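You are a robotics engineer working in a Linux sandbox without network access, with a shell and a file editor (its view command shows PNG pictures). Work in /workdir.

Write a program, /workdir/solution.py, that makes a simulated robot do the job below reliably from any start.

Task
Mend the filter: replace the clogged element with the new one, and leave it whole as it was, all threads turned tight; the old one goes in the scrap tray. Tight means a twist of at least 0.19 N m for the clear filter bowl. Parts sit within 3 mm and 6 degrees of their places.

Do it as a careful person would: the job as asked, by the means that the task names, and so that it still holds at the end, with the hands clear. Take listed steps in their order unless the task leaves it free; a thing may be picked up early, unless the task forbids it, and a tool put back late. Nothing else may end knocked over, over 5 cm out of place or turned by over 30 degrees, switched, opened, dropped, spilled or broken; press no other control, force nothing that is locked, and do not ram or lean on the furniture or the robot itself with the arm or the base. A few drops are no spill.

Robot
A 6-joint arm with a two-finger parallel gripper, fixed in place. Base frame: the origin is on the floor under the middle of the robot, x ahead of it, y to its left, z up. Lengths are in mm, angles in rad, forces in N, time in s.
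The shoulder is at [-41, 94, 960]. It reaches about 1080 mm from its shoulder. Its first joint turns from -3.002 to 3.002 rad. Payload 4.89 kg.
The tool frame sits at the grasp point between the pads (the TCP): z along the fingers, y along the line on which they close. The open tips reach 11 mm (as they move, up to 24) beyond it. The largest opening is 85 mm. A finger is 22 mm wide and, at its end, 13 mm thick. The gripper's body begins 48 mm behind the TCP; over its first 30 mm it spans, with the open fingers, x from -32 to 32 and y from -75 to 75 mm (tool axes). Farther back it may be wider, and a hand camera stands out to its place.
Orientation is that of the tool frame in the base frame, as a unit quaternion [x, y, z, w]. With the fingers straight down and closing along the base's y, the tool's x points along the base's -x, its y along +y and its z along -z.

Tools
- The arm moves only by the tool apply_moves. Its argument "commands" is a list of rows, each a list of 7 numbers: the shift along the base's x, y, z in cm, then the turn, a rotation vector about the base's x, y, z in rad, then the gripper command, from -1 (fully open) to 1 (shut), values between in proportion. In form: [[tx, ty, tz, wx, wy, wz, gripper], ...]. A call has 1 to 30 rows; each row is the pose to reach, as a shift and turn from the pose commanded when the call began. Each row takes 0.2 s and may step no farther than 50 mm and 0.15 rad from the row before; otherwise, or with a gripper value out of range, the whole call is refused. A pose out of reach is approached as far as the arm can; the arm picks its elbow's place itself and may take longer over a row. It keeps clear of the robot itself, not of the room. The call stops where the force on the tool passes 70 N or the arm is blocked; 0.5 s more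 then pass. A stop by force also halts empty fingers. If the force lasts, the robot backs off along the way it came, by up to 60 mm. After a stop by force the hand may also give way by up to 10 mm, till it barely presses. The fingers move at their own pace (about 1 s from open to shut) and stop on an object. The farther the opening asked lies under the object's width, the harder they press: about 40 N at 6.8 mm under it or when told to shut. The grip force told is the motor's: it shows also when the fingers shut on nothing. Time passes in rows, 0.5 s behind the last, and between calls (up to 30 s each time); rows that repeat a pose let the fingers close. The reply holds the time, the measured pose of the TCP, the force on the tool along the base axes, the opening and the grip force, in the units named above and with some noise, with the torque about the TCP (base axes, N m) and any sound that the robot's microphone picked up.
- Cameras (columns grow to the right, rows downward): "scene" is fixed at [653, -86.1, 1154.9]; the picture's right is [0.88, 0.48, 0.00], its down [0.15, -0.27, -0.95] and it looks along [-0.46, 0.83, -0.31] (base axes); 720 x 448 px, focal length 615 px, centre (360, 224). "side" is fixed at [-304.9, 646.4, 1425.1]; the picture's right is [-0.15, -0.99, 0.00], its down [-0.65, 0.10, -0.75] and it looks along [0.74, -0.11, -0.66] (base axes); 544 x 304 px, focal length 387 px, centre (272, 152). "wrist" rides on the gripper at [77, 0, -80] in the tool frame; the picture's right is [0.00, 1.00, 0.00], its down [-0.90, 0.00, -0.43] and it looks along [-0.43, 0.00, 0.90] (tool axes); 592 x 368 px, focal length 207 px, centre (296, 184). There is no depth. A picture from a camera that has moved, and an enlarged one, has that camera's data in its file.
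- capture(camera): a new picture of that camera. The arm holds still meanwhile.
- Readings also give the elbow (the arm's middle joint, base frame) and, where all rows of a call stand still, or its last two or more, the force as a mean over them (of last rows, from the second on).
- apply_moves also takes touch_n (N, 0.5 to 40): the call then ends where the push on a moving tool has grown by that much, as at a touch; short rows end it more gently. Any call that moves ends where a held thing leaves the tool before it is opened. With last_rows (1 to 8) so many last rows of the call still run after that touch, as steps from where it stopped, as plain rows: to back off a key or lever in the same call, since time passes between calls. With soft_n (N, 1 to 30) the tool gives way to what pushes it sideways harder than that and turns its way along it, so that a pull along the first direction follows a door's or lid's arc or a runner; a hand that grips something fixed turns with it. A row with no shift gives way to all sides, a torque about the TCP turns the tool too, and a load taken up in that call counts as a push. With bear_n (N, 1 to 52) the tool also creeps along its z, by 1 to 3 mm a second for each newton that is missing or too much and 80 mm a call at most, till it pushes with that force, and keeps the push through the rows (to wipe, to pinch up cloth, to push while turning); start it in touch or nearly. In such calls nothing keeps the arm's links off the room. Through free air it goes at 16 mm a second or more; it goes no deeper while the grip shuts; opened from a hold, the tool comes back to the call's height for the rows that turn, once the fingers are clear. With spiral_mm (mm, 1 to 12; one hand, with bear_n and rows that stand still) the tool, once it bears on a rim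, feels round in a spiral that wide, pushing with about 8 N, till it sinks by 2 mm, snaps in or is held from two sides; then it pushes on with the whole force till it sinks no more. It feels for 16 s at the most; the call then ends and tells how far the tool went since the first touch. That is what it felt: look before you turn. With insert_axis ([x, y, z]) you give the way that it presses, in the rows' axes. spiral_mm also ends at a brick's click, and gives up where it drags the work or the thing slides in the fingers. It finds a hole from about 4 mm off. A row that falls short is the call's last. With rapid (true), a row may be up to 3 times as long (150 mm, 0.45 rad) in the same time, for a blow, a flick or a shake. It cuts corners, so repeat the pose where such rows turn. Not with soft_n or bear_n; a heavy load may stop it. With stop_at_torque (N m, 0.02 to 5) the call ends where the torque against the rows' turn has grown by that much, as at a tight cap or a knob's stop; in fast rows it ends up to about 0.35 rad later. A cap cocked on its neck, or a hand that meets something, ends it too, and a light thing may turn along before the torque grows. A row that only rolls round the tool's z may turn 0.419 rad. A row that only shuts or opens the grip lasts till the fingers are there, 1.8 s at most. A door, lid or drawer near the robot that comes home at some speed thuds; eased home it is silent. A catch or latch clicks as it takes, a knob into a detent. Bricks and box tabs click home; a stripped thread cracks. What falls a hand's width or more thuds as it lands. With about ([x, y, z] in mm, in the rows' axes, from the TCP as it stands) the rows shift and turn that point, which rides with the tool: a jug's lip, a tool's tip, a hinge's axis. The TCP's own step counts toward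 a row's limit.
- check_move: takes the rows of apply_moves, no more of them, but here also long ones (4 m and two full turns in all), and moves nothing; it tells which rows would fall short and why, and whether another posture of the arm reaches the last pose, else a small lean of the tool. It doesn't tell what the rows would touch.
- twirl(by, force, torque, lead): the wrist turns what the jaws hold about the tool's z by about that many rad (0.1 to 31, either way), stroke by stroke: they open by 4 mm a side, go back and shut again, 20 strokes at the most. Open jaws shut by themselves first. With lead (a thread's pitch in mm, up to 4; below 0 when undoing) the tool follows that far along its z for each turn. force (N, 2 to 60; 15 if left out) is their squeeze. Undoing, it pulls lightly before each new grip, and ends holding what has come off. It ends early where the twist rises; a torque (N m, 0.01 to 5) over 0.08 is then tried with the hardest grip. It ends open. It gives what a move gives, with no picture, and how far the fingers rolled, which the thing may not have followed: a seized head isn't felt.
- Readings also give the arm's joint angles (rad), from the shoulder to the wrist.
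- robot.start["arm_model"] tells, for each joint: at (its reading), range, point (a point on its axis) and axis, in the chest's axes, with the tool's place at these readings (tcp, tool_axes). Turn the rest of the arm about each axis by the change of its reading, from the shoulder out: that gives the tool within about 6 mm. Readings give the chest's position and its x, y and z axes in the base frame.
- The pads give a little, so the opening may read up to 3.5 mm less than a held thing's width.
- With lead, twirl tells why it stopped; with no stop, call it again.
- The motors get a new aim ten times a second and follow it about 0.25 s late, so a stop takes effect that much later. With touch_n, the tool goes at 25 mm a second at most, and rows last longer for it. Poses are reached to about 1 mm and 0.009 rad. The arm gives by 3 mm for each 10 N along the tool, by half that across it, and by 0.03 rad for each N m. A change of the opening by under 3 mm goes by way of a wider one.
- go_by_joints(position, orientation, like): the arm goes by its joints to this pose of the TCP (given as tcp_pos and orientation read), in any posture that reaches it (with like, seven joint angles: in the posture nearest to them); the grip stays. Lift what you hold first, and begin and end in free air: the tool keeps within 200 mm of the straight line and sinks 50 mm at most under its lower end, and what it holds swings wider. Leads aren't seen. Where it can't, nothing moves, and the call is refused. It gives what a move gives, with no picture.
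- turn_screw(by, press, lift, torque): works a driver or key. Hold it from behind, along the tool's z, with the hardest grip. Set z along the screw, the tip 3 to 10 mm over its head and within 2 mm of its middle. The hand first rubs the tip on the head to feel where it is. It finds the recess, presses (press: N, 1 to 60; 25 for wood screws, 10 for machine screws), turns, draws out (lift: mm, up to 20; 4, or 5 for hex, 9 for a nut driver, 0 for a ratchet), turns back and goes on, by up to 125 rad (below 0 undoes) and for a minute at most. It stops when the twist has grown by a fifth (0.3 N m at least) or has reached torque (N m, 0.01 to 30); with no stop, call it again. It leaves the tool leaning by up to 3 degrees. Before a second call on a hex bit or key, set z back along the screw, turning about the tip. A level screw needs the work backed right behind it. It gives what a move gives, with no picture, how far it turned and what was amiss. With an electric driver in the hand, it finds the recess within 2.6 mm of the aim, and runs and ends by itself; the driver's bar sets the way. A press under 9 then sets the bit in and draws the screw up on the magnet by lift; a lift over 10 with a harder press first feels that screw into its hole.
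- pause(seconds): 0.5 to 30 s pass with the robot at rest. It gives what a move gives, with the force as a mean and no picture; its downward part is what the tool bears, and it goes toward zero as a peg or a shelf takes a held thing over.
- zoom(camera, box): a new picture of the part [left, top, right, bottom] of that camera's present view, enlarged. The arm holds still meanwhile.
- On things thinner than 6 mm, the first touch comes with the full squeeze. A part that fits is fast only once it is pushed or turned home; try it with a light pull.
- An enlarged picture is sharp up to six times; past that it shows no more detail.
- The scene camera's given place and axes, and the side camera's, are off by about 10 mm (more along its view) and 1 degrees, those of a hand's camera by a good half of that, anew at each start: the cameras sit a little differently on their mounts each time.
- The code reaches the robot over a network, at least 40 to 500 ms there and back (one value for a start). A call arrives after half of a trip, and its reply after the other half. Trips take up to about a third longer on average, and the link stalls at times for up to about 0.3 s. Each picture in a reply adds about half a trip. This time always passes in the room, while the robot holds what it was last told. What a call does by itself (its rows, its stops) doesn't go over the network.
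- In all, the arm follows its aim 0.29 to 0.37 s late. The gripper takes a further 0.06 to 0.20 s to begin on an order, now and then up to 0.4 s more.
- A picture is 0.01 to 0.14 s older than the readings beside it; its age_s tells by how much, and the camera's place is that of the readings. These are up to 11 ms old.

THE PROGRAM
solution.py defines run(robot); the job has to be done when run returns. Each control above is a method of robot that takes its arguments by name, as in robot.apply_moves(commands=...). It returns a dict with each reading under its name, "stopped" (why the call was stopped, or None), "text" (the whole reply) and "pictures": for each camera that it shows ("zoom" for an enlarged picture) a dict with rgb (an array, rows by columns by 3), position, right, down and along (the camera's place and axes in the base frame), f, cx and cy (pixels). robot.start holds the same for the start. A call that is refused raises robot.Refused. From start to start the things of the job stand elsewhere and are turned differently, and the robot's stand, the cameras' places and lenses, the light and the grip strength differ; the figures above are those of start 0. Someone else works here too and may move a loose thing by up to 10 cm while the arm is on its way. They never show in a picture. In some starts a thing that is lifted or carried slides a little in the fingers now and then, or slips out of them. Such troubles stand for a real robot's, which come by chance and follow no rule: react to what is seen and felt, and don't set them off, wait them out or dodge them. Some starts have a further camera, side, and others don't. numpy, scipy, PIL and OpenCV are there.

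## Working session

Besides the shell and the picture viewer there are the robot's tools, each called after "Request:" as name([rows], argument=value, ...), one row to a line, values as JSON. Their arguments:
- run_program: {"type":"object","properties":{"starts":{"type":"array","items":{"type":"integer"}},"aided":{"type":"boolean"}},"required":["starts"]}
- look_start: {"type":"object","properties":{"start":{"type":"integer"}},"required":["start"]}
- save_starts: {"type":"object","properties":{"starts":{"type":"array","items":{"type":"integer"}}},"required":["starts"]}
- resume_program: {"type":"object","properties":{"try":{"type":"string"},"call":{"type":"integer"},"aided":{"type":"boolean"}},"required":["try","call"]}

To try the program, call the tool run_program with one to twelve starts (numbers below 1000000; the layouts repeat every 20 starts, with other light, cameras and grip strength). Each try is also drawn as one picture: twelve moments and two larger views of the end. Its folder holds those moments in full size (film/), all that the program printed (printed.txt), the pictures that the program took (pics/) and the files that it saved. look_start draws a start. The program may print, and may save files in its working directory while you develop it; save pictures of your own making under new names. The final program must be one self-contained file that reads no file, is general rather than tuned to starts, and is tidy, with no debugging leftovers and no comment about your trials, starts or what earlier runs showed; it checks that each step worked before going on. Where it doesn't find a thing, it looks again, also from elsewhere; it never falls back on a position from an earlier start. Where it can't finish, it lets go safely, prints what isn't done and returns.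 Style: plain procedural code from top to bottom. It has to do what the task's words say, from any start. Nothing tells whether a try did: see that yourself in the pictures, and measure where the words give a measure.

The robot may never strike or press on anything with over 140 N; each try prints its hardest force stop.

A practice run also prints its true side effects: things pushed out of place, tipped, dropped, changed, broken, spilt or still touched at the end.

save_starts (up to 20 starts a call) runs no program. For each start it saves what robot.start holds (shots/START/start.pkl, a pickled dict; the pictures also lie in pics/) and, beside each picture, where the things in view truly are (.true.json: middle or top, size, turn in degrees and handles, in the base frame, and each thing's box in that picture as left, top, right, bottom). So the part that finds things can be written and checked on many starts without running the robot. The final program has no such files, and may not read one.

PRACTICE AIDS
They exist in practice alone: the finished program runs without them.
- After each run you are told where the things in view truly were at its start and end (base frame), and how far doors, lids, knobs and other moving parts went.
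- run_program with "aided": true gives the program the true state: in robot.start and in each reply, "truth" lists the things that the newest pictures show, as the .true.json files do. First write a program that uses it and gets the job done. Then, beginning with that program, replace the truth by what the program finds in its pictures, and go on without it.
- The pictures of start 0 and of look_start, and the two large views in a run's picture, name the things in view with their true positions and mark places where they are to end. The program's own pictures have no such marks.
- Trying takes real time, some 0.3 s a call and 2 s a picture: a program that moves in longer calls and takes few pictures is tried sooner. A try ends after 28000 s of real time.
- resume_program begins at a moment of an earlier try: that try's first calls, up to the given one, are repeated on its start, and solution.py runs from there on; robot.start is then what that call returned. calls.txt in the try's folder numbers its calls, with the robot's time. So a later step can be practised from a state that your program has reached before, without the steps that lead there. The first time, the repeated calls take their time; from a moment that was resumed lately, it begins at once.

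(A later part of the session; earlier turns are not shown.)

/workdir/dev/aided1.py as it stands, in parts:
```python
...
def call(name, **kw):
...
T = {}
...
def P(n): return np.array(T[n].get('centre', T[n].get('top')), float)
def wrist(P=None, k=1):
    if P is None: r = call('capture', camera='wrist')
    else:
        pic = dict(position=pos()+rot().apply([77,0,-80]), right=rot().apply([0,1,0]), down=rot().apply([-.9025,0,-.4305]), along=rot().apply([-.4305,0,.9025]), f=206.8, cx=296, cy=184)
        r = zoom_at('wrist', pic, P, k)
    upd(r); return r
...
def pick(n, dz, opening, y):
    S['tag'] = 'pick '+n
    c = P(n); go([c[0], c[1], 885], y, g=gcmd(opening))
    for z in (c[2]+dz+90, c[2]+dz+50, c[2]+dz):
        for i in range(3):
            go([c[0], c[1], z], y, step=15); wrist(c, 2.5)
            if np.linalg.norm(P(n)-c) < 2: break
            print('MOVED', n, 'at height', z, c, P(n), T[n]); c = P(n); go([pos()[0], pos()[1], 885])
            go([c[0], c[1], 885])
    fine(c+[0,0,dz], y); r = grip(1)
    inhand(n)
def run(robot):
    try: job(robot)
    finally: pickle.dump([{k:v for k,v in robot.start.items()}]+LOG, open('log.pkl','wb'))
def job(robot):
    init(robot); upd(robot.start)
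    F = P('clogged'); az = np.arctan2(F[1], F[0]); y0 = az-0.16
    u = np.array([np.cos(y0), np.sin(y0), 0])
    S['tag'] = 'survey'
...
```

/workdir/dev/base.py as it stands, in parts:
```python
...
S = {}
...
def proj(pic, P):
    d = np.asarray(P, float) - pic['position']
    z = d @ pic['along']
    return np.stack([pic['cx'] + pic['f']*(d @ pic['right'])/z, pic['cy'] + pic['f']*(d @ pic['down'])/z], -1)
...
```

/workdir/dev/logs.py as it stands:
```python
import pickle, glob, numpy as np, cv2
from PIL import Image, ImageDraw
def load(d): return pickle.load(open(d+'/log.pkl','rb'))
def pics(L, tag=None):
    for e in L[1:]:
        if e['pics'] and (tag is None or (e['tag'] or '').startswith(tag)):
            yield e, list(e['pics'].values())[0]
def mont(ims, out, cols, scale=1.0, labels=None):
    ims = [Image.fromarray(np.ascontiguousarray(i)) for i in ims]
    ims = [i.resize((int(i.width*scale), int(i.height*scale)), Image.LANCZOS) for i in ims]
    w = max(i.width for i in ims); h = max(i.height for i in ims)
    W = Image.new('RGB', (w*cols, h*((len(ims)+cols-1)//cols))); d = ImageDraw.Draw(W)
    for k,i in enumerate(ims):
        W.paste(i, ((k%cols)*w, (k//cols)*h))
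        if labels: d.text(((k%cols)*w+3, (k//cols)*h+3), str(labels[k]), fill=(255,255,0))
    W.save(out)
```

View /workdir/pics/m.png

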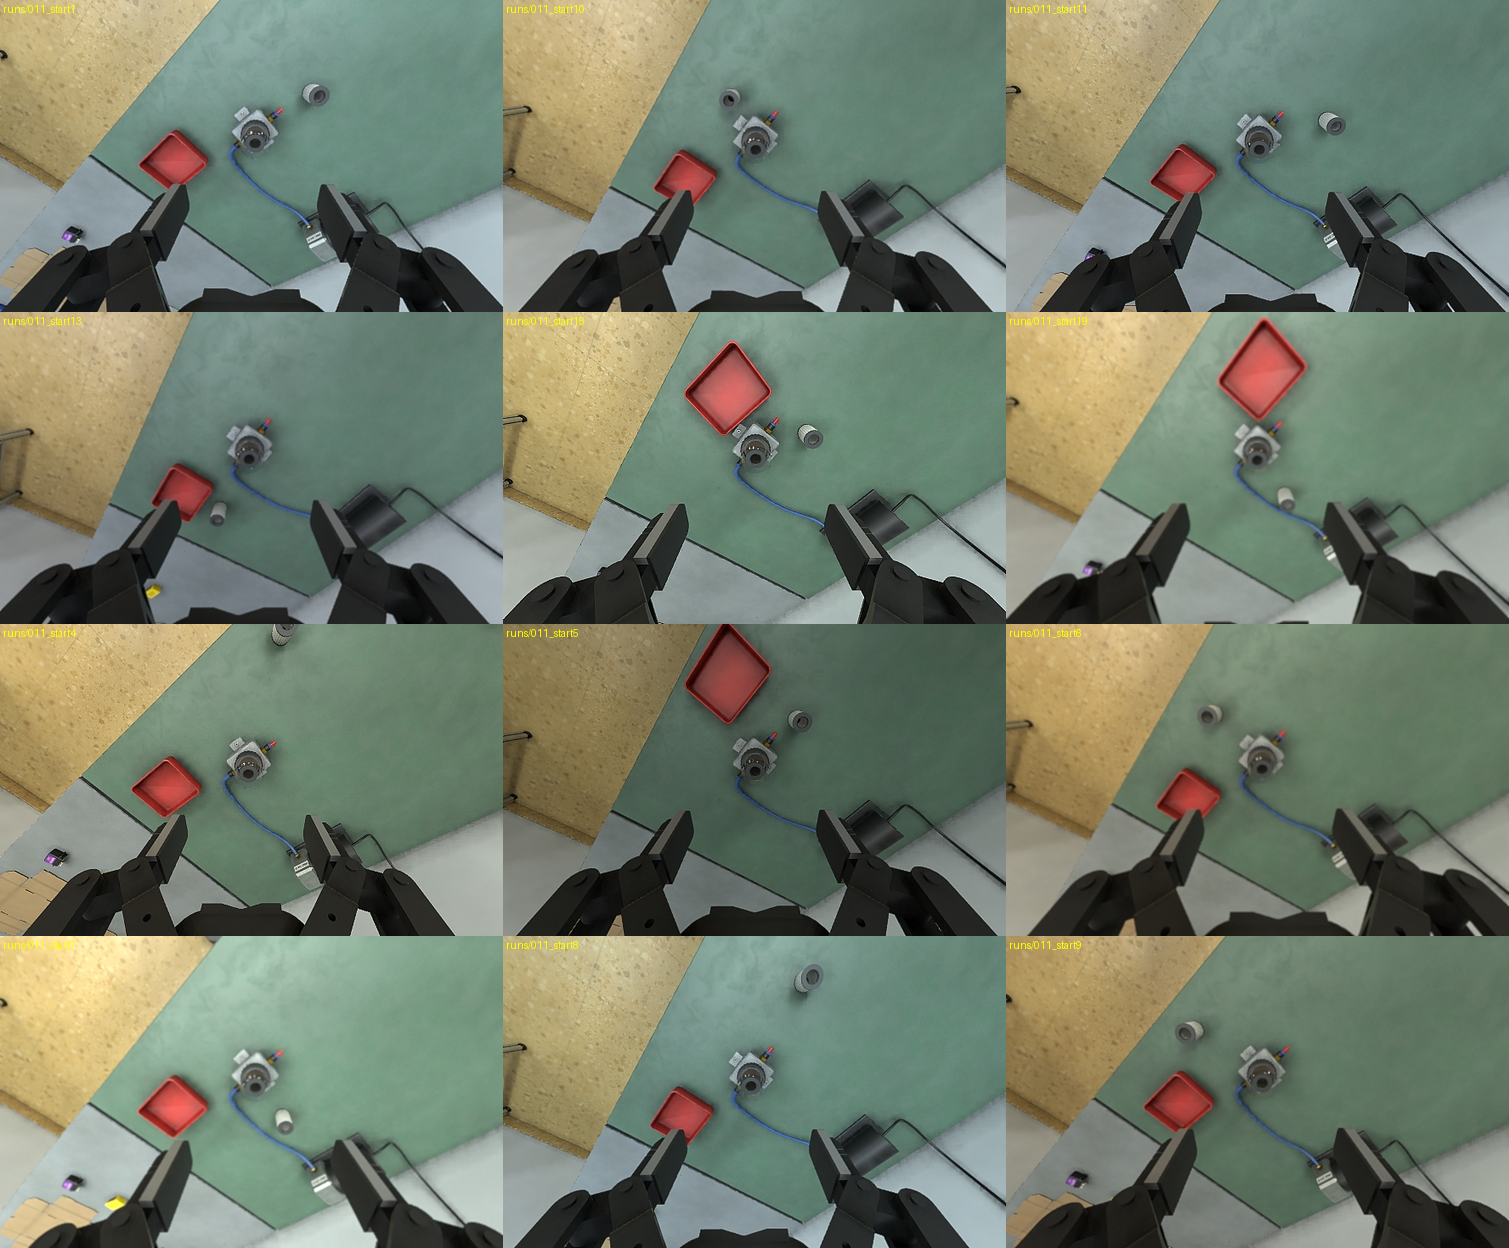

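View /workdir/pics/m2.png

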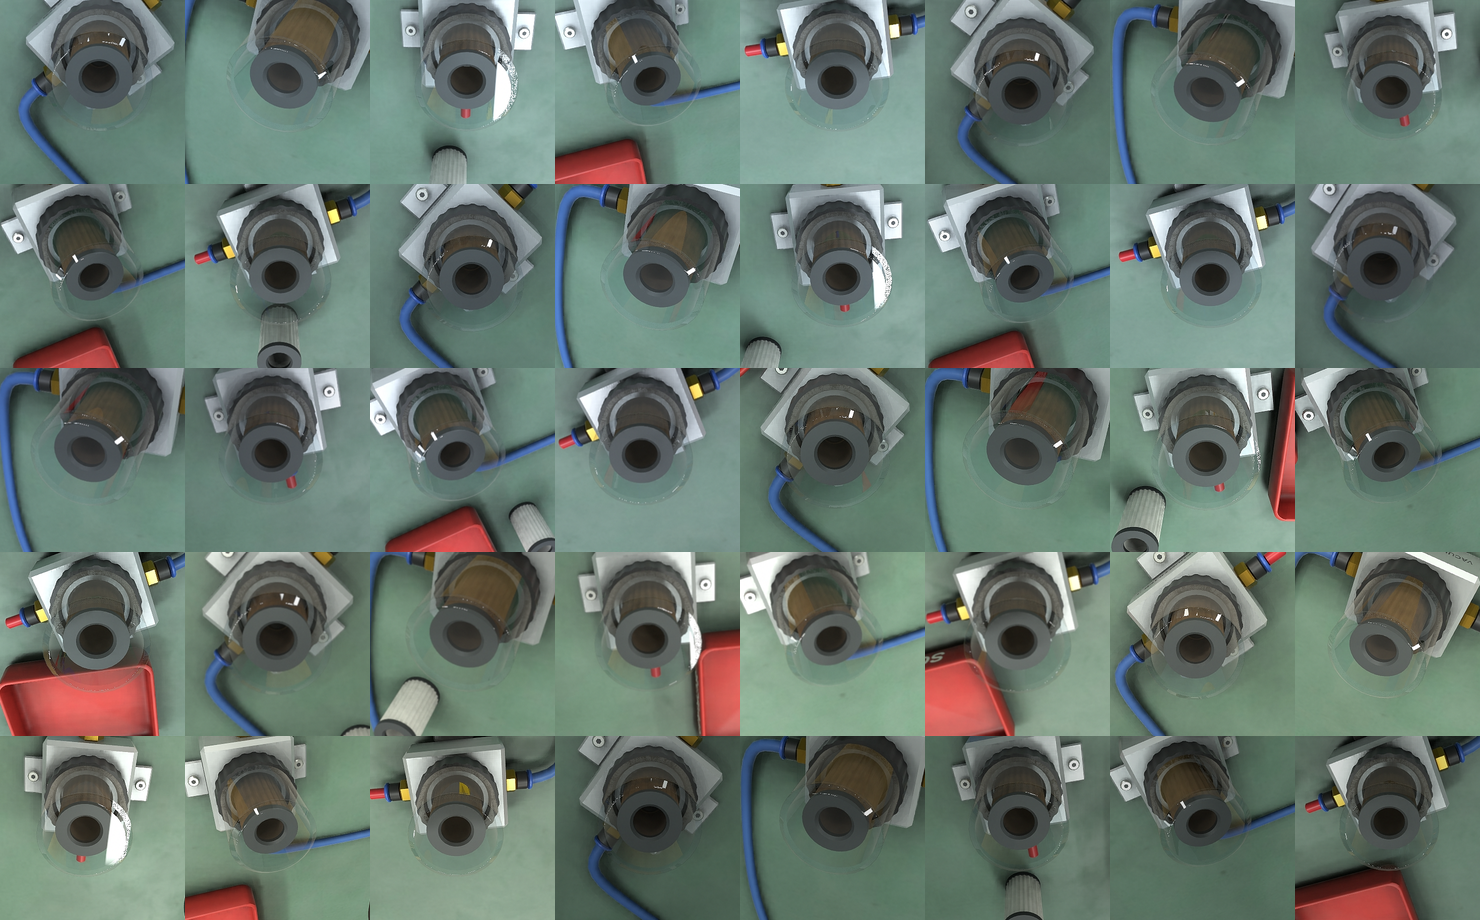

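```bash
cd /workdir; python3 - <<'E'
s = open('dev/aided1.py').read()
s = s.replace("    try: job(robot)\n", """    try: job(robot)
    except RuntimeError as e:
        print('ERR', S['tag'], re.sub(r'\\n', '; ', str(e))[:120], '...', str(e)[-200:])
        call('pause', seconds=2); r = wrist(); call('capture', camera='scene'); print(T)
""")
s = s.replace("print('MOVED', n, 'at height', z, c, P(n), T[n])", "print('MOVED', n, 'at height', z, c, P(n))")
open('dev/aided1.py','w').write(s)
E
cat dev/base.py dev/aided1.py > solution.py
```

```text
(no output)
```

Request:
run_program(starts=[0,12,14,16,17,18,22,25,27,31,33,39], aided=true)

```text
start 0: the program ran to its end; ended at 211 s after 154 calls; force stops 0; side effects: none; picture: runs/012_start0/film.png
truly, at the start (base frame, mm): new element middle [112.0, 707.0, 767.0], turned 103.0 degrees; clear filter bowl middle [340.0, 685.0, 804.0], turned 0.0 degrees; clogged element middle [340.0, 685.0, 799.0], turned 0.0 degrees; scrap tray top [525.0, 625.0, 744.0], turned 0.0 degrees
truly, at the end (base frame, mm): new element middle [340.0, 685.0, 799.0], turned 103.0 degrees; clear filter bowl middle [340.0, 685.0, 804.0], turned 61.0 degrees; clogged element middle [523.0, 623.0, 771.0], turned 0.0 degrees; scrap tray top [525.0, 625.0, 744.0], turned 0.0 degrees; scrap tray middle [525.0, 625.0, 755.0], turned 0.0 degrees
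  inhand clear t 161.5 [-1.7  0.1 14.9] tilt 0 gap 50.8
tight [0.26, 0.28, 0.35, 0.35, 0.86] 38.7

start 12: the program ran to its end; ended at 199 s after 152 calls; force stops 0; side effects: none; picture: runs/012_start12/film.png
truly, at the start (base frame, mm): new element middle [286.0, 622.0, 767.0], turned -11.0 degrees; clear filter bowl middle [440.0, 685.0, 804.0], turned 0.0 degrees; clogged element middle [440.0, 685.0, 799.0], turned 0.0 degrees; scrap tray top [625.0, 625.0, 744.0], turned 0.0 degrees; thick washer middle [-73.0, 652.0, 759.0], turned 0.0 degrees; orange suction cup middle [-50.0, 715.0, 762.0], turned -90.0 degrees
truly, at the end (base frame, mm): new element middle [440.0, 685.0, 799.0], turned -11.0 degrees; clear filter bowl middle [440.0, 685.0, 804.0], turned 63.0 degrees; clogged element middle [625.0, 626.0, 771.0], turned 1.0 degrees; scrap tray top [625.0, 625.0, 744.0], turned 0.0 degrees; scrap tray middle [625.0, 625.0, 755.0], turned 0.0 degrees
  inhand clear t 65.1 [-0.2 -0.4 16.1] tilt 0 gap 50.0
  inhand clear t 70.9 [-0.3  0.2 19.6] tilt 0 gap 50.0
  inhand clear t 72.7 [-0.3  0.3 19.4] tilt 0 gap 50.0
  inhand clear t 146.0 [ 0.5  0.1 20.4] tilt 0 gap 50.2
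  inhand clear t 151.5 [ 0.8 -0.5 19.9] tilt 0 gap 50.2
tight [0.24, 0.31, 0.37, 0.35, 0.86] 36.7

start 14: the program ran to its end; ended at 226 s after 154 calls; force stops 0; side effects: none; picture: runs/012_start14/film.png
truly, at the start (base frame, mm): new element middle [302.0, 666.0, 767.0], turned 45.0 degrees; clear filter bowl middle [390.0, 685.0, 804.0], turned 0.0 degrees; clogged element middle [390.0, 685.0, 799.0], turned 0.0 degrees; scrap tray top [575.0, 625.0, 744.0], turned 0.0 degrees
truly, at the end (base frame, mm): new element middle [390.0, 685.0, 799.0], turned 34.0 degrees; clear filter bowl middle [390.0, 685.0, 804.0], turned 66.0 degrees; clogged element middle [575.0, 626.0, 771.0], turned 1.0 degrees; scrap tray top [575.0, 625.0, 744.0], turned 0.0 degrees; scrap tray middle [575.0, 625.0, 755.0], turned 0.0 degrees
MOVED new at height 831.0 [302. 666. 767.] [266. 713. 767.]
tight [0.26, 0.28, 0.36, 0.37, 0.69] 26.6

start 16: the program ran to its end; ended at 217 s after 157 calls; force stops 0; side effects: none; picture: runs/012_start16/film.png
truly, at the start (base frame, mm): new element middle [326.0, 543.0, 767.0], turned -171.0 degrees; clear filter bowl middle [440.0, 535.0, 804.0], turned 0.0 degrees; clogged element middle [440.0, 535.0, 799.0], turned 0.0 degrees; scrap tray top [625.0, 475.0, 744.0], turned 0.0 degrees
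truly, at the end (base frame, mm): new element middle [440.0, 535.0, 799.0], turned -171.0 degrees; clear filter bowl middle [440.0, 535.0, 804.0], turned 58.0 degrees; clogged element middle [625.0, 474.0, 771.0], turned -1.0 degrees; scrap tray top [625.0, 475.0, 744.0], turned 0.0 degrees; scrap tray middle [625.0, 475.0, 755.0], turned 0.0 degrees
tight [0.24, 0.3, 0.31, 0.36, 0.46, 0.4, 0.52] 24.8

start 17: the program ran to its end; ended at 206 s after 150 calls; force stops 0; side effects: none; picture: runs/012_start17/film.png
truly, at the start (base frame, mm): new element middle [209.0, 580.0, 767.0], turned -78.0 degrees; clear filter bowl middle [340.0, 585.0, 804.0], turned 0.0 degrees; clogged element middle [340.0, 585.0, 799.0], turned 0.0 degrees; scrap tray top [525.0, 525.0, 744.0], turned 0.0 degrees
truly, at the end (base frame, mm): new element middle [340.0, 585.0, 799.0], turned -78.0 degrees; clear filter bowl middle [340.0, 585.0, 804.0], turned 63.0 degrees; clogged element middle [525.0, 526.0, 771.0], turned 0.0 degrees; scrap tray top [525.0, 525.0, 744.0], turned 0.0 degrees; scrap tray middle [525.0, 525.0, 755.0], turned 0.0 degrees
tight [0.23, 0.32, 0.33, 0.35, 1.02] 32.8

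start 18: the program ran to its end; ended at 228 s after 155 calls; force stops 0; side effects: none; picture: runs/012_start18/film.png
truly, at the start (base frame, mm): new element middle [321.0, 703.0, 767.0], turned -62.0 degrees; clear filter bowl middle [490.0, 635.0, 804.0], turned 0.0 degrees; clogged element middle [490.0, 635.0, 799.0], turned 0.0 degrees; scrap tray top [675.0, 575.0, 744.0], turned 0.0 degrees; scrap tray middle [675.0, 575.0, 755.0], turned 0.0 degrees
truly, at the end (base frame, mm): new element middle [490.0, 635.0, 799.0], turned -62.0 degrees; clear filter bowl middle [490.0, 635.0, 804.0], turned 38.0 degrees; clogged element middle [675.0, 574.0, 771.0], turned 0.0 degrees; scrap tray top [675.0, 575.0, 744.0], turned 0.0 degrees; scrap tray middle [675.0, 575.0, 755.0], turned 0.0 degrees
  inhand clear t 166.9 [ 1.1 -0.3 16.8] tilt 0 gap 49.9
  inhand clear t 173.2 [ 0.2 -0.4 16.5] tilt 1 gap 49.9
tight [0.25, 0.31, 0.36, 0.33, 0.49, 0.47, 0.27, 0.53] 22.1

start 22: the program ran to its end; ended at 238 s after 153 calls; force stops 0; side effects: none; picture: runs/012_start22/film.png
truly, at the start (base frame, mm): new element middle [497.0, 409.0, 767.0], turned -103.0 degrees; clear filter bowl middle [440.0, 535.0, 804.0], turned 0.0 degrees; clogged element middle [440.0, 535.0, 799.0], turned 0.0 degrees; scrap tray top [625.0, 475.0, 744.0], turned 0.0 degrees; orange suction cup middle [-50.0, 565.0, 762.0], turned -90.0 degrees; thick washer middle [-73.0, 502.0, 759.0], turned 0.0 degrees; wooden parts board middle [-125.0, 535.0, 749.0], turned 0.0 degrees
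truly, at the end (base frame, mm): new element middle [441.0, 535.0, 799.0], turned -103.0 degrees; clear filter bowl middle [440.0, 535.0, 804.0], turned 61.0 degrees; clogged element middle [626.0, 477.0, 771.0], turned 0.0 degrees; scrap tray top [625.0, 475.0, 744.0], turned 0.0 degrees; scrap tray middle [625.0, 475.0, 755.0], turned 0.0 degrees
tight [0.26, 0.3, 0.33, 0.34, 0.5, 0.51] 30.7

start 25: the program ran to its end; ended at 206 s after 150 calls; force stops 0; side effects: none; picture: runs/012_start25/film.png
truly, at the start (base frame, mm): new element middle [430.0, 601.0, 767.0], turned 115.0 degrees; clear filter bowl middle [540.0, 585.0, 804.0], turned 0.0 degrees; clogged element middle [540.0, 585.0, 799.0], turned 0.0 degrees; scrap tray top [454.0, 459.0, 744.0], turned -3.0 degrees; scrap tray middle [454.0, 459.0, 755.0], turned -3.0 degrees
truly, at the end (base frame, mm): new element middle [540.0, 585.0, 799.0], turned 114.0 degrees; clear filter bowl middle [540.0, 585.0, 804.0], turned 16.0 degrees; clogged element middle [453.0, 460.0, 771.0], turned 0.0 degrees; scrap tray top [454.0, 459.0, 744.0], turned -3.0 degrees; scrap tray middle [454.0, 459.0, 755.0], turned -3.0 degrees
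  inhand clear t 155.0 [-1.1 -0.2 18.9] tilt 0 gap 49.8
tight [0.25, 0.32, 0.34, 0.33, 0.75] 28.1

start 27: the program ran to its end; ended at 222 s after 153 calls; force stops 0; side effects: none; picture: runs/012_start27/film.png
truly, at the start (base frame, mm): new element middle [364.0, 657.0, 767.0], turned 163.0 degrees; clear filter bowl middle [340.0, 535.0, 804.0], turned 0.0 degrees; clogged element middle [340.0, 535.0, 799.0], turned 0.0 degrees; scrap tray top [525.0, 475.0, 744.0], turned 0.0 degrees; orange suction cup middle [-150.0, 565.0, 762.0], turned -90.0 degrees; thick washer middle [-173.0, 502.0, 759.0], turned 0.0 degrees; wooden parts board middle [-225.0, 535.0, 749.0], turned 0.0 degrees
truly, at the end (base frame, mm): new element middle [340.0, 535.0, 799.0], turned 163.0 degrees; clear filter bowl middle [340.0, 535.0, 804.0], turned 62.0 degrees; clogged element middle [525.0, 475.0, 771.0], turned 1.0 degrees; scrap tray top [525.0, 475.0, 744.0], turned 0.0 degrees; scrap tray middle [525.0, 475.0, 755.0], turned 0.0 degrees
tight [0.3, 0.3, 0.32, 0.3, 0.45, 0.44, 0.24, 0.58] 26.5

start 31: the program ran to its end; ended at 221 s after 157 calls; force stops 0; side effects: none; picture: runs/012_start31/film.png
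truly, at the start (base frame, mm): new element middle [372.0, 715.0, 767.0], turned -43.0 degrees; clear filter bowl middle [490.0, 635.0, 804.0], turned 0.0 degrees; clogged element middle [490.0, 635.0, 799.0], turned 0.0 degrees; scrap tray top [675.0, 575.0, 744.0], turned 0.0 degrees; thick washer middle [-23.0, 602.0, 759.0], turned 0.0 degrees; orange suction cup middle [0.0, 665.0, 762.0], turned -90.0 degrees; wooden parts board middle [-75.0, 635.0, 749.0], turned 0.0 degrees
truly, at the end (base frame, mm): new element middle [490.0, 635.0, 799.0], turned -37.0 degrees; clear filter bowl middle [490.0, 635.0, 804.0], turned 61.0 degrees; clogged element middle [675.0, 576.0, 771.0], turned 0.0 degrees; scrap tray top [675.0, 575.0, 744.0], turned 0.0 degrees; scrap tray middle [675.0, 575.0, 755.0], turned 0.0 degrees
MOVED new at height 831.0 [372. 715. 767.] [381. 775. 767.]
tight [0.25, 0.31, 0.33, 0.34, 0.9] 38.9

start 33: the program ran to its end; ended at 267 s after 152 calls; force stops 0; side effects: none; picture: runs/012_start33/film.png
truly, at the start (base frame, mm): new element middle [717.0, 569.0, 767.0], turned -9.0 degrees; clear filter bowl middle [540.0, 535.0, 804.0], turned 0.0 degrees; clogged element middle [540.0, 535.0, 799.0], turned 0.0 degrees; scrap tray top [725.0, 475.0, 744.0], turned 0.0 degrees; orange suction cup middle [50.0, 565.0, 762.0], turned -90.0 degrees; thick washer middle [27.0, 502.0, 759.0], turned 0.0 degrees; wooden parts board middle [-25.0, 535.0, 749.0], turned 0.0 degrees; gripper flange middle [-240.0, 505.0, 777.0], turned 0.0 degrees
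truly, at the end (base frame, mm): new element middle [540.0, 535.0, 799.0], turned -5.0 degrees; clear filter bowl middle [540.0, 535.0, 804.0], turned 62.0 degrees; clogged element middle [723.0, 477.0, 771.0], turned -1.0 degrees; scrap tray top [725.0, 475.0, 744.0], turned 0.0 degrees; scrap tray middle [725.0, 475.0, 755.0], turned 0.0 degrees
tight [0.27, 0.29, 0.35, 0.33, 0.73] 40.2

start 39: the program ran to its end; ended at 233 s after 164 calls; force stops 0; side effects: none; picture: runs/012_start39/film.png
truly, at the start (base frame, mm): new element middle [534.0, 763.0, 767.0], turned -73.0 degrees; clear filter bowl middle [490.0, 635.0, 804.0], turned 0.0 degrees; clogged element middle [490.0, 635.0, 799.0], turned 0.0 degrees; scrap tray top [391.0, 552.0, 744.0], turned -179.0 degrees; scrap tray middle [391.0, 552.0, 755.0], turned -179.0 degrees; orange suction cup middle [0.0, 665.0, 762.0], turned -90.0 degrees; thick washer middle [-23.0, 602.0, 759.0], turned 0.0 degrees; wooden parts board middle [-75.0, 635.0, 749.0], turned 0.0 degrees
truly, at the end (base frame, mm): new element middle [490.0, 635.0, 799.0], turned 168.0 degrees; clear filter bowl middle [480.0, 638.0, 851.0], turned -105.0 degrees; clogged element middle [391.0, 552.0, 771.0], turned -1.0 degrees; scrap tray top [392.0, 552.0, 744.0], turned -179.0 degrees; scrap tray middle [392.0, 552.0, 755.0], turned -179.0 degrees
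  inhand clear t 70.5 [ 0.5  0.4 16.8] tilt 1 gap 50.2
  inhand clogged t 88.8 [ 0.3 -0.4 11.5] tilt 0 gap 31.2
  inhand clogged t 90.5 [ 0.8 -0.4 11.9] tilt 0 gap 31.2
  inhand clogged t 92.4 [ 0.3  0.4 11.5] tilt 0 gap 31.2
  inhand clear t 134.8 [ 0.6  0.  27.8] tilt 1 gap 50.1
  inhand clear t 144.5 [-9.4 -0.3 21.3] tilt 58 gap 50.1
  inhand clear t 150.8 [ -7.5  -0.3 -23.3] tilt 90 gap 52.1
tight [0.03, 0.03, 0.03, 0.0, 0.02, 0.04, 0.04, -0.01, 0.04, 0.02, 0.04, 0.04] 23.4
```

```bash
cd /workdir; python3 - <<'E'
import sys; sys.path.insert(0,'dev')
from logs import *
L = load('runs/012_start39')
for e in L[1:]:
    if 128 < e['time'] < 146:
        t = [t for t in e['truth'] if t['name'].startswith('clear')]
        print(e['time'], e['name'], e['tcp_pos'], e['finger_gap'], e['gripper_force'], e['contact_force'], t and (t[0]['centre'], t[0]['tilt']))
ims=[];lab=[]
for d in ('runs/012_start39','runs/012_start12'):
    L = load(d)
    P = [(e,p) for e,p in pics(L,'inhand') if 360<p['f']<380]
    for i in (0,2,3,5,7,10,11,12,13,14):
        if i < len(P): ims.append(P[i][1]['rgb'][:,100:492]); lab.append((P[i][0]['tag'], P[i][0]['time']))
mont(ims,'pics/m.png',5,0.78,lab)
E
```

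```text
Traceback (most recent call last):
  File "<stdin>", line 5, in <module>
KeyError: 'time'
```

View /workdir/pics/m.png

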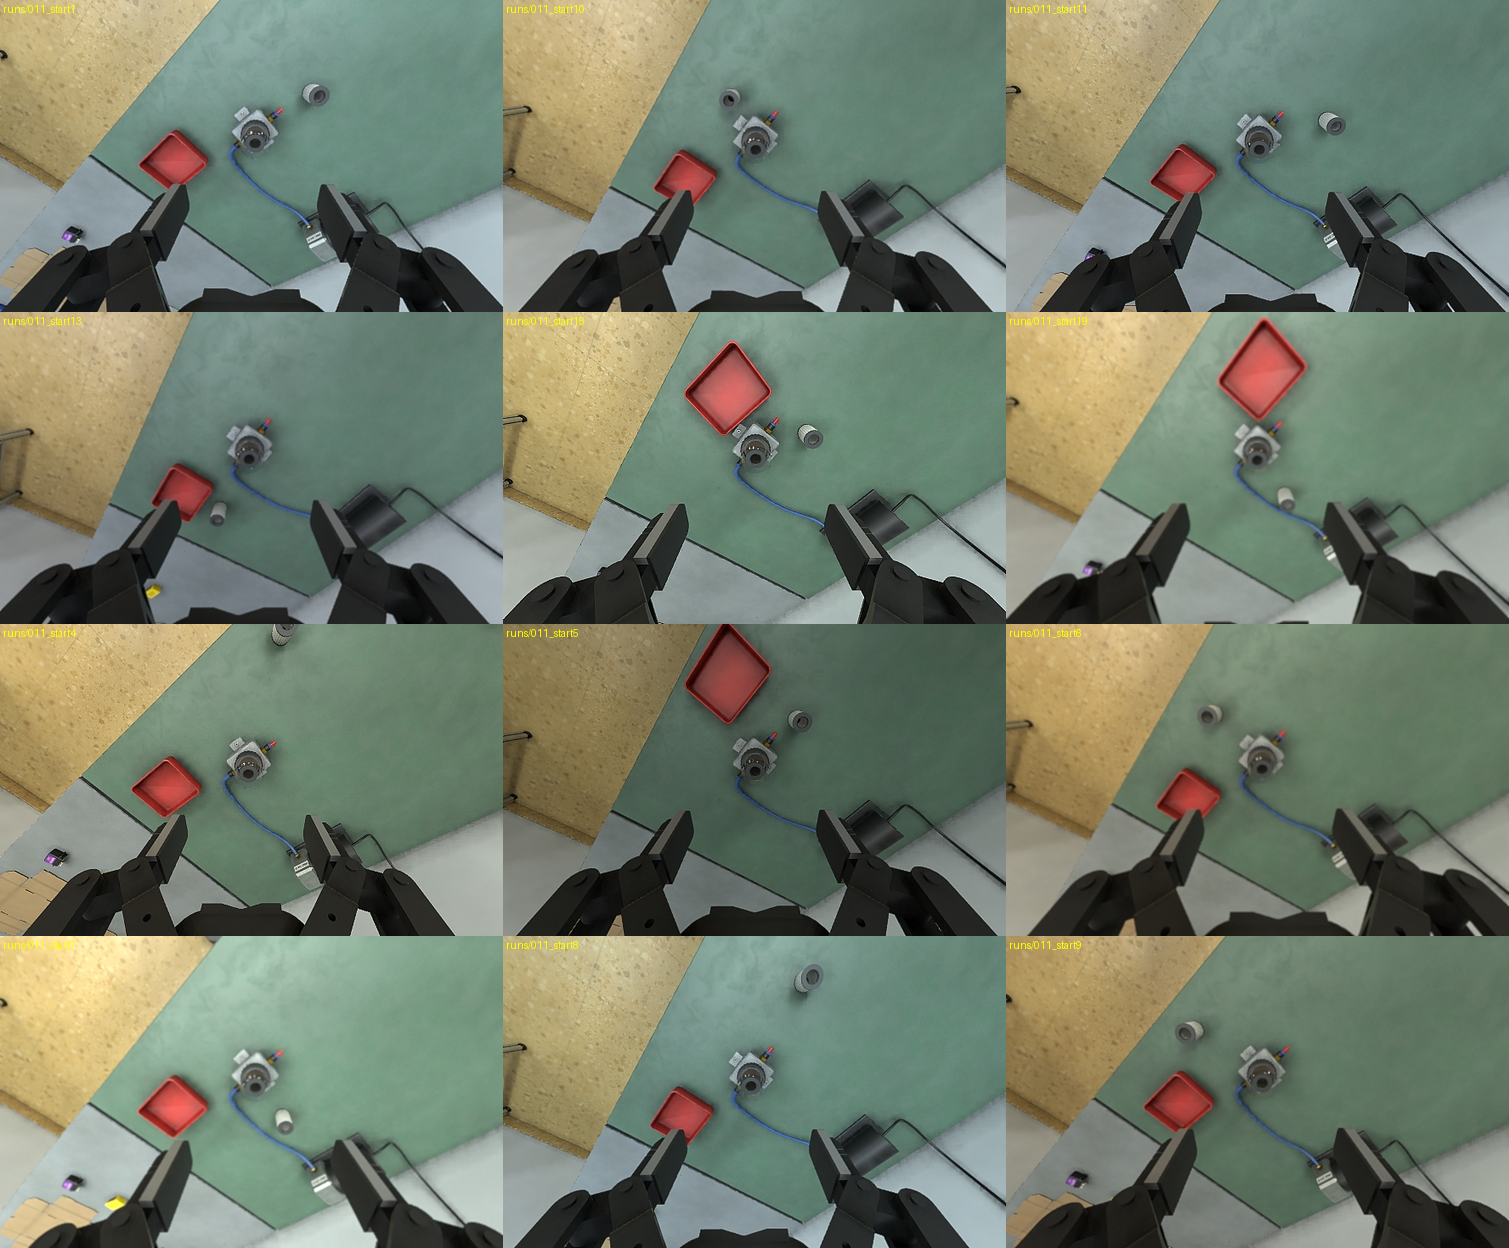

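```bash
cd /workdir; python3 - <<'E'
s=open('dev/logs.py').read()
s=s.replace("def load(d): return pickle.load(open(d+'/log.pkl','rb'))","""def load(d):
    L = pickle.load(open(d+'/log.pkl','rb')); last = L[0]
    for e in L[1:]:
        if 'tcp_pos' in e: last = e
        else:
            for k in ('time','tcp_pos','orientation','finger_gap','gripper_force','contact_force'): e[k] = last[k]
    return L""")
open('dev/logs.py','w').write(s)
E
python3 - <<'E'
import sys; sys.path.insert(0,'dev')
from logs import *
L = load('runs/012_start39')
for e in L[1:]:
    if 128 < e['time'] < 146:
        t = [t for t in e['truth'] if t['name'].startswith('clear')]
        print(e['time'], e['name'], e['tcp_pos'], e['finger_gap'], e['gripper_force'], t and (t[0]['centre'], t[0]['tilt']))
ims=[];lab=[]
for d in ('runs/012_start39','runs/012_start12'):
    L = load(d)
    P = [(e,p) for e,p in pics(L,'inhand') if 360<p['f']<380]
    for i in (0,2,3,5,7,10,11,12,13,14):
        if i < len(P): ims.append(P[i][1]['rgb'][:,100:492]); lab.append((P[i][0]['tag'], P[i][0]['time']))
mont(ims,'pics/m.png',5,0.78,lab)
E
```

```text
129.6 apply_moves [359.3, 683.2, 786.5] 75.5 0.1 ([359.0, 684.0, 772.0], 0)
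129.6 zoom [359.3, 683.2, 786.5] 75.5 0.1 ([359.0, 684.0, 772.0], 0)
130.6 apply_moves [359.1, 684.2, 785.9] 75.5 0.1 ([359.0, 684.0, 772.0], 0)
133.0 apply_moves [359.1, 684.3, 785.9] 50.1 30.4 ([359.0, 684.0, 772.0], 0)
133.0 zoom [359.1, 684.3, 785.9] 50.1 30.4 ([359.0, 684.0, 772.0], 0)
134.8 apply_moves [359.4, 684.5, 884.8] 50.1 31.1 ([359.0, 684.0, 857.0], 1)
134.8 zoom [359.4, 684.5, 884.8] 50.1 31.1 ([359.0, 684.0, 857.0], 1)
139.7 apply_moves [480.8, 639.5, 888.5] 50.1 30.7 ([473.0, 637.0, 864.0], 42)
140.8 apply_moves [490.0, 634.1, 884.7] 50.1 30.7 ([482.0, 630.0, 863.0], 57)
141.7 apply_moves [490.5, 634.4, 884.5] 50.1 31.0 ([482.0, 630.0, 863.0], 58)
142.7 apply_moves [490.9, 634.3, 884.5] 50.1 30.1 ([482.0, 630.0, 863.0], 58)
143.6 apply_moves [490.9, 635.2, 884.2] 50.1 30.7 ([482.0, 631.0, 863.0], 58)
144.5 apply_moves [490.4, 634.8, 884.4] 50.1 30.3 ([482.0, 631.0, 863.0], 58)
144.5 zoom [490.4, 634.8, 884.4] 50.1 30.3 ([482.0, 631.0, 863.0], 58)
```

View /workdir/pics/m.png

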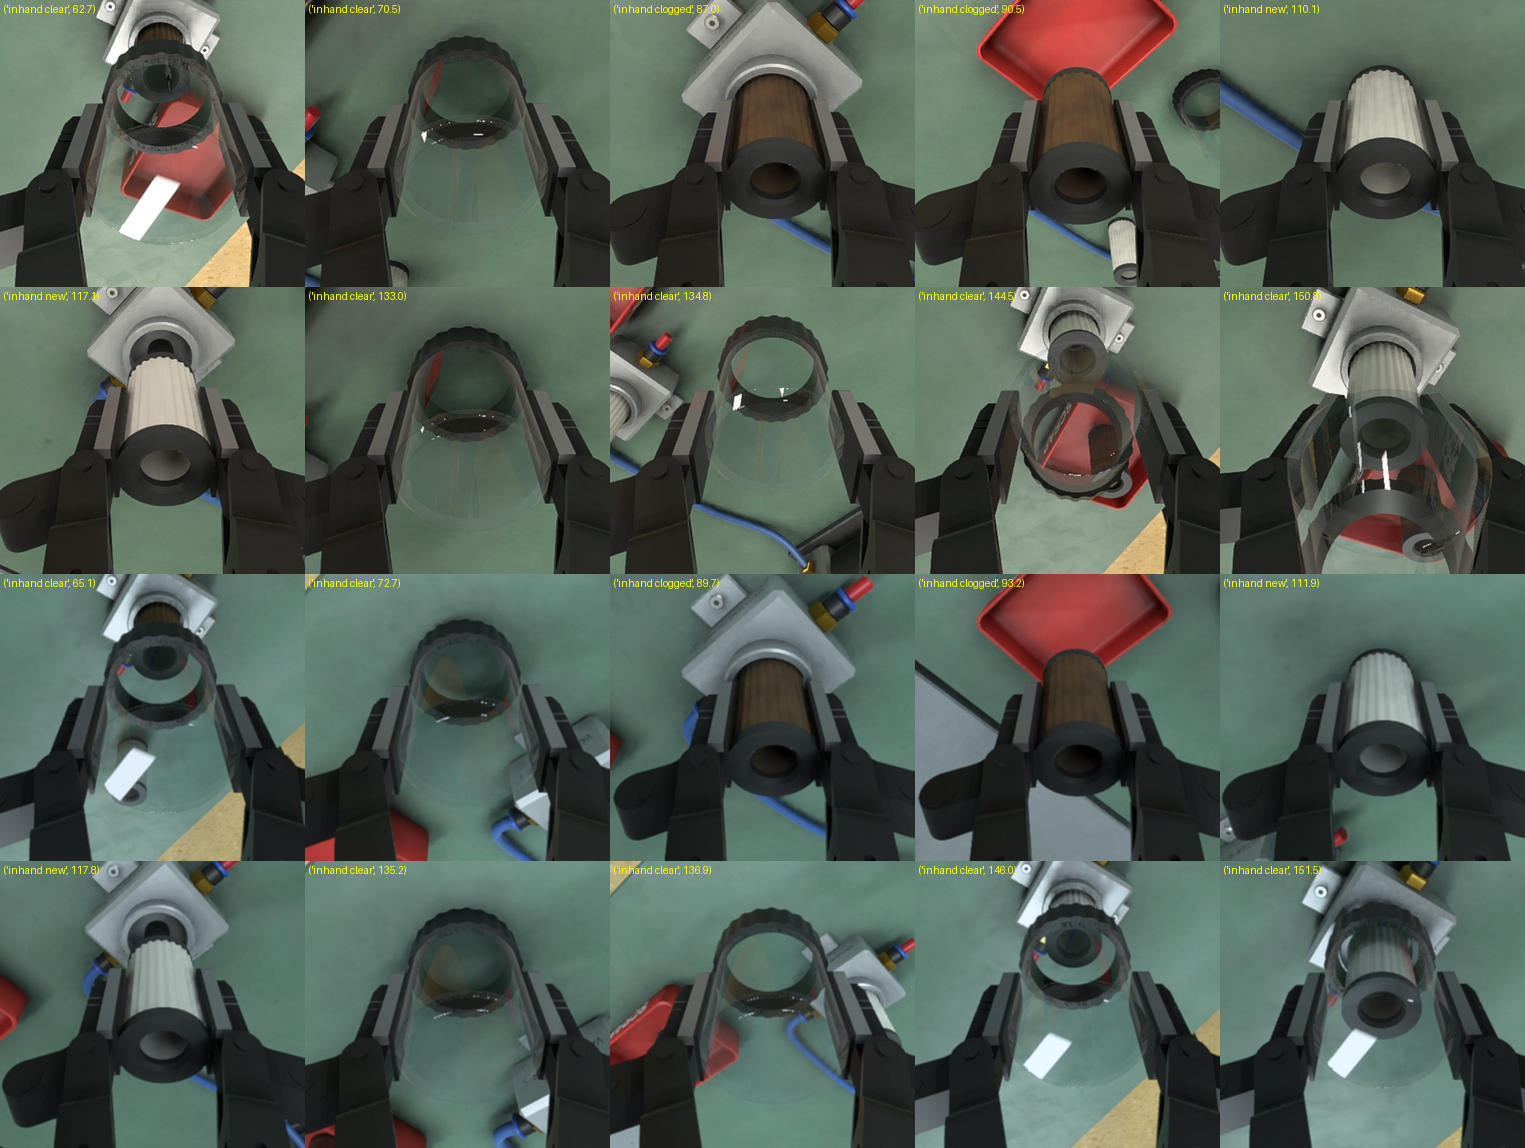

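```bash
cd /workdir; cat > dev/col.py <<'E'
import sys, json; sys.path.insert(0,'dev')
from logs import *
from base import proj
np.set_printoptions(precision=2, suppress=True, linewidth=200)
def col(p, P):
    u,v = proj(p, P); u,v = int(u), int(v)
    if not (1<=u<p['rgb'].shape[1]-1 and 1<=v<p['rgb'].shape[0]-1): return np.full(3,np.nan)
    return np.median(p['rgb'][v-1:v+2,u-1:u+2].reshape(-1,3),0)+.5
def lc(c): return np.array([np.log(c[0]/c[1]), np.log(c[2]/c[1]), np.log(c[1])])
rows={}
for d in sorted(glob.glob('runs/01[12]_*')):
    L = load(d); T = {t['name'][:3]: np.array(t.get('centre', t.get('top'))) for e in L[:4] for t in e['truth']}
    F = T['clo']
    for cam, p in (('scene', L[0]['pictures']['scene']), ('wrist', list(pics(L,'survey'))[1][1])):
        b = np.nanmedian([col(p, [F[0]+dx, F[1]+dy, 740]) for dx,dy in ((-200,0),(-100,100),(-150,50),(100,120),(-150,-50),(-60,150),(-250,80))],0)
        rows.setdefault(cam+' bench', []).append(lc(b))
        if cam=='wrist':
            for n,P in (('tray', T['scr']), ('floor', [F[0], F[1]-260, 740]), ('block', F+[-30,-25,-27]), ('bench2', [F[0]-60,F[1]+200,740]),('bench3', [F[0]+60,F[1]-90,740])):
                rows.setdefault(cam+' '+n, []).append(lc(col(p,P))-lc(b))
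    for e,p in pics(L,'inhand'):
        if not 360<p['f']<380: continue
        rgb = p['rgb']; n = e['tag'][7:]
        if n=='clear': continue
        rows.setdefault('hand '+n, []).append(lc(np.median(rgb[125:150,285:305].reshape(-1,3),0)+.5)-lc(b))
        rows.setdefault('finger', []).append(lc(np.median(rgb[300:330,130:160].reshape(-1,3),0)+.5)-lc(b))
for k,v in rows.items():
    v=np.array(v); print(k.ljust(14), 'min', np.nanmin(v,0), 'p10', np.nanpercentile(v,10,0), 'med', np.nanmedian(v,0), 'p90', np.nanpercentile(v,90,0), 'max', np.nanmax(v,0))
E
python3 dev/col.py
```

```text
scene bench    min [-0.31 -0.23  4.42] p10 [-0.28 -0.2   4.6 ] med [-0.21 -0.15  4.81] p90 [-0.17 -0.11  4.95] max [-0.14 -0.1   5.11]
wrist bench    min [-0.31 -0.25  4.62] p10 [-0.27 -0.19  4.67] med [-0.23 -0.15  4.8 ] p90 [-0.19 -0.09  4.92] max [-0.17 -0.08  5.09]
wrist tray     min [ 0.97  0.04 -0.65] p10 [ 0.99  0.06 -0.61] med [ 1.15  0.09 -0.55] p90 [ 1.2   0.11 -0.28] max [ 1.24  0.12 -0.24]
wrist floor    min [ 0.31 -0.27  0.07] p10 [ 0.32 -0.19  0.19] med [ 0.34 -0.16  0.26] p90 [ 0.36 -0.14  0.35] max [ 0.41 -0.13  0.41]
wrist block    min [ 0.08  0.07 -0.43] p10 [ 0.12  0.09 -0.3 ] med [0.18 0.12 0.24] p90 [0.2  0.14 0.31] max [0.2  0.15 0.35]
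wrist bench2   min [-0.06 -0.03 -0.06] p10 [-0.03 -0.01 -0.05] med [-0.01 -0.   -0.04] p90 [ 0.01  0.01 -0.  ] max [0.02 0.01 0.01]
wrist bench3   min [-0.   -0.01 -0.09] p10 [ 0.    0.   -0.03] med [0.01 0.01 0.02] p90 [0.04 0.02 0.07] max [0.05 0.03 0.11]
hand clogged   min [ 0.41 -0.23 -0.88] p10 [ 0.43 -0.21 -0.71] med [ 0.46 -0.18 -0.52] p90 [ 0.51 -0.15 -0.41] max [ 0.58 -0.13 -0.29]
finger         min [-0.   -0.08 -1.62] p10 [ 0.16 -0.01 -1.45] med [ 0.21  0.05 -1.23] p90 [ 0.27  0.11 -1.04] max [ 0.4   0.14 -0.6 ]
hand new       min [0.17 0.05 0.24] p10 [0.19 0.06 0.36] med [0.21 0.07 0.53] p90 [0.23 0.09 0.62] max [0.25 0.11 0.68]
```

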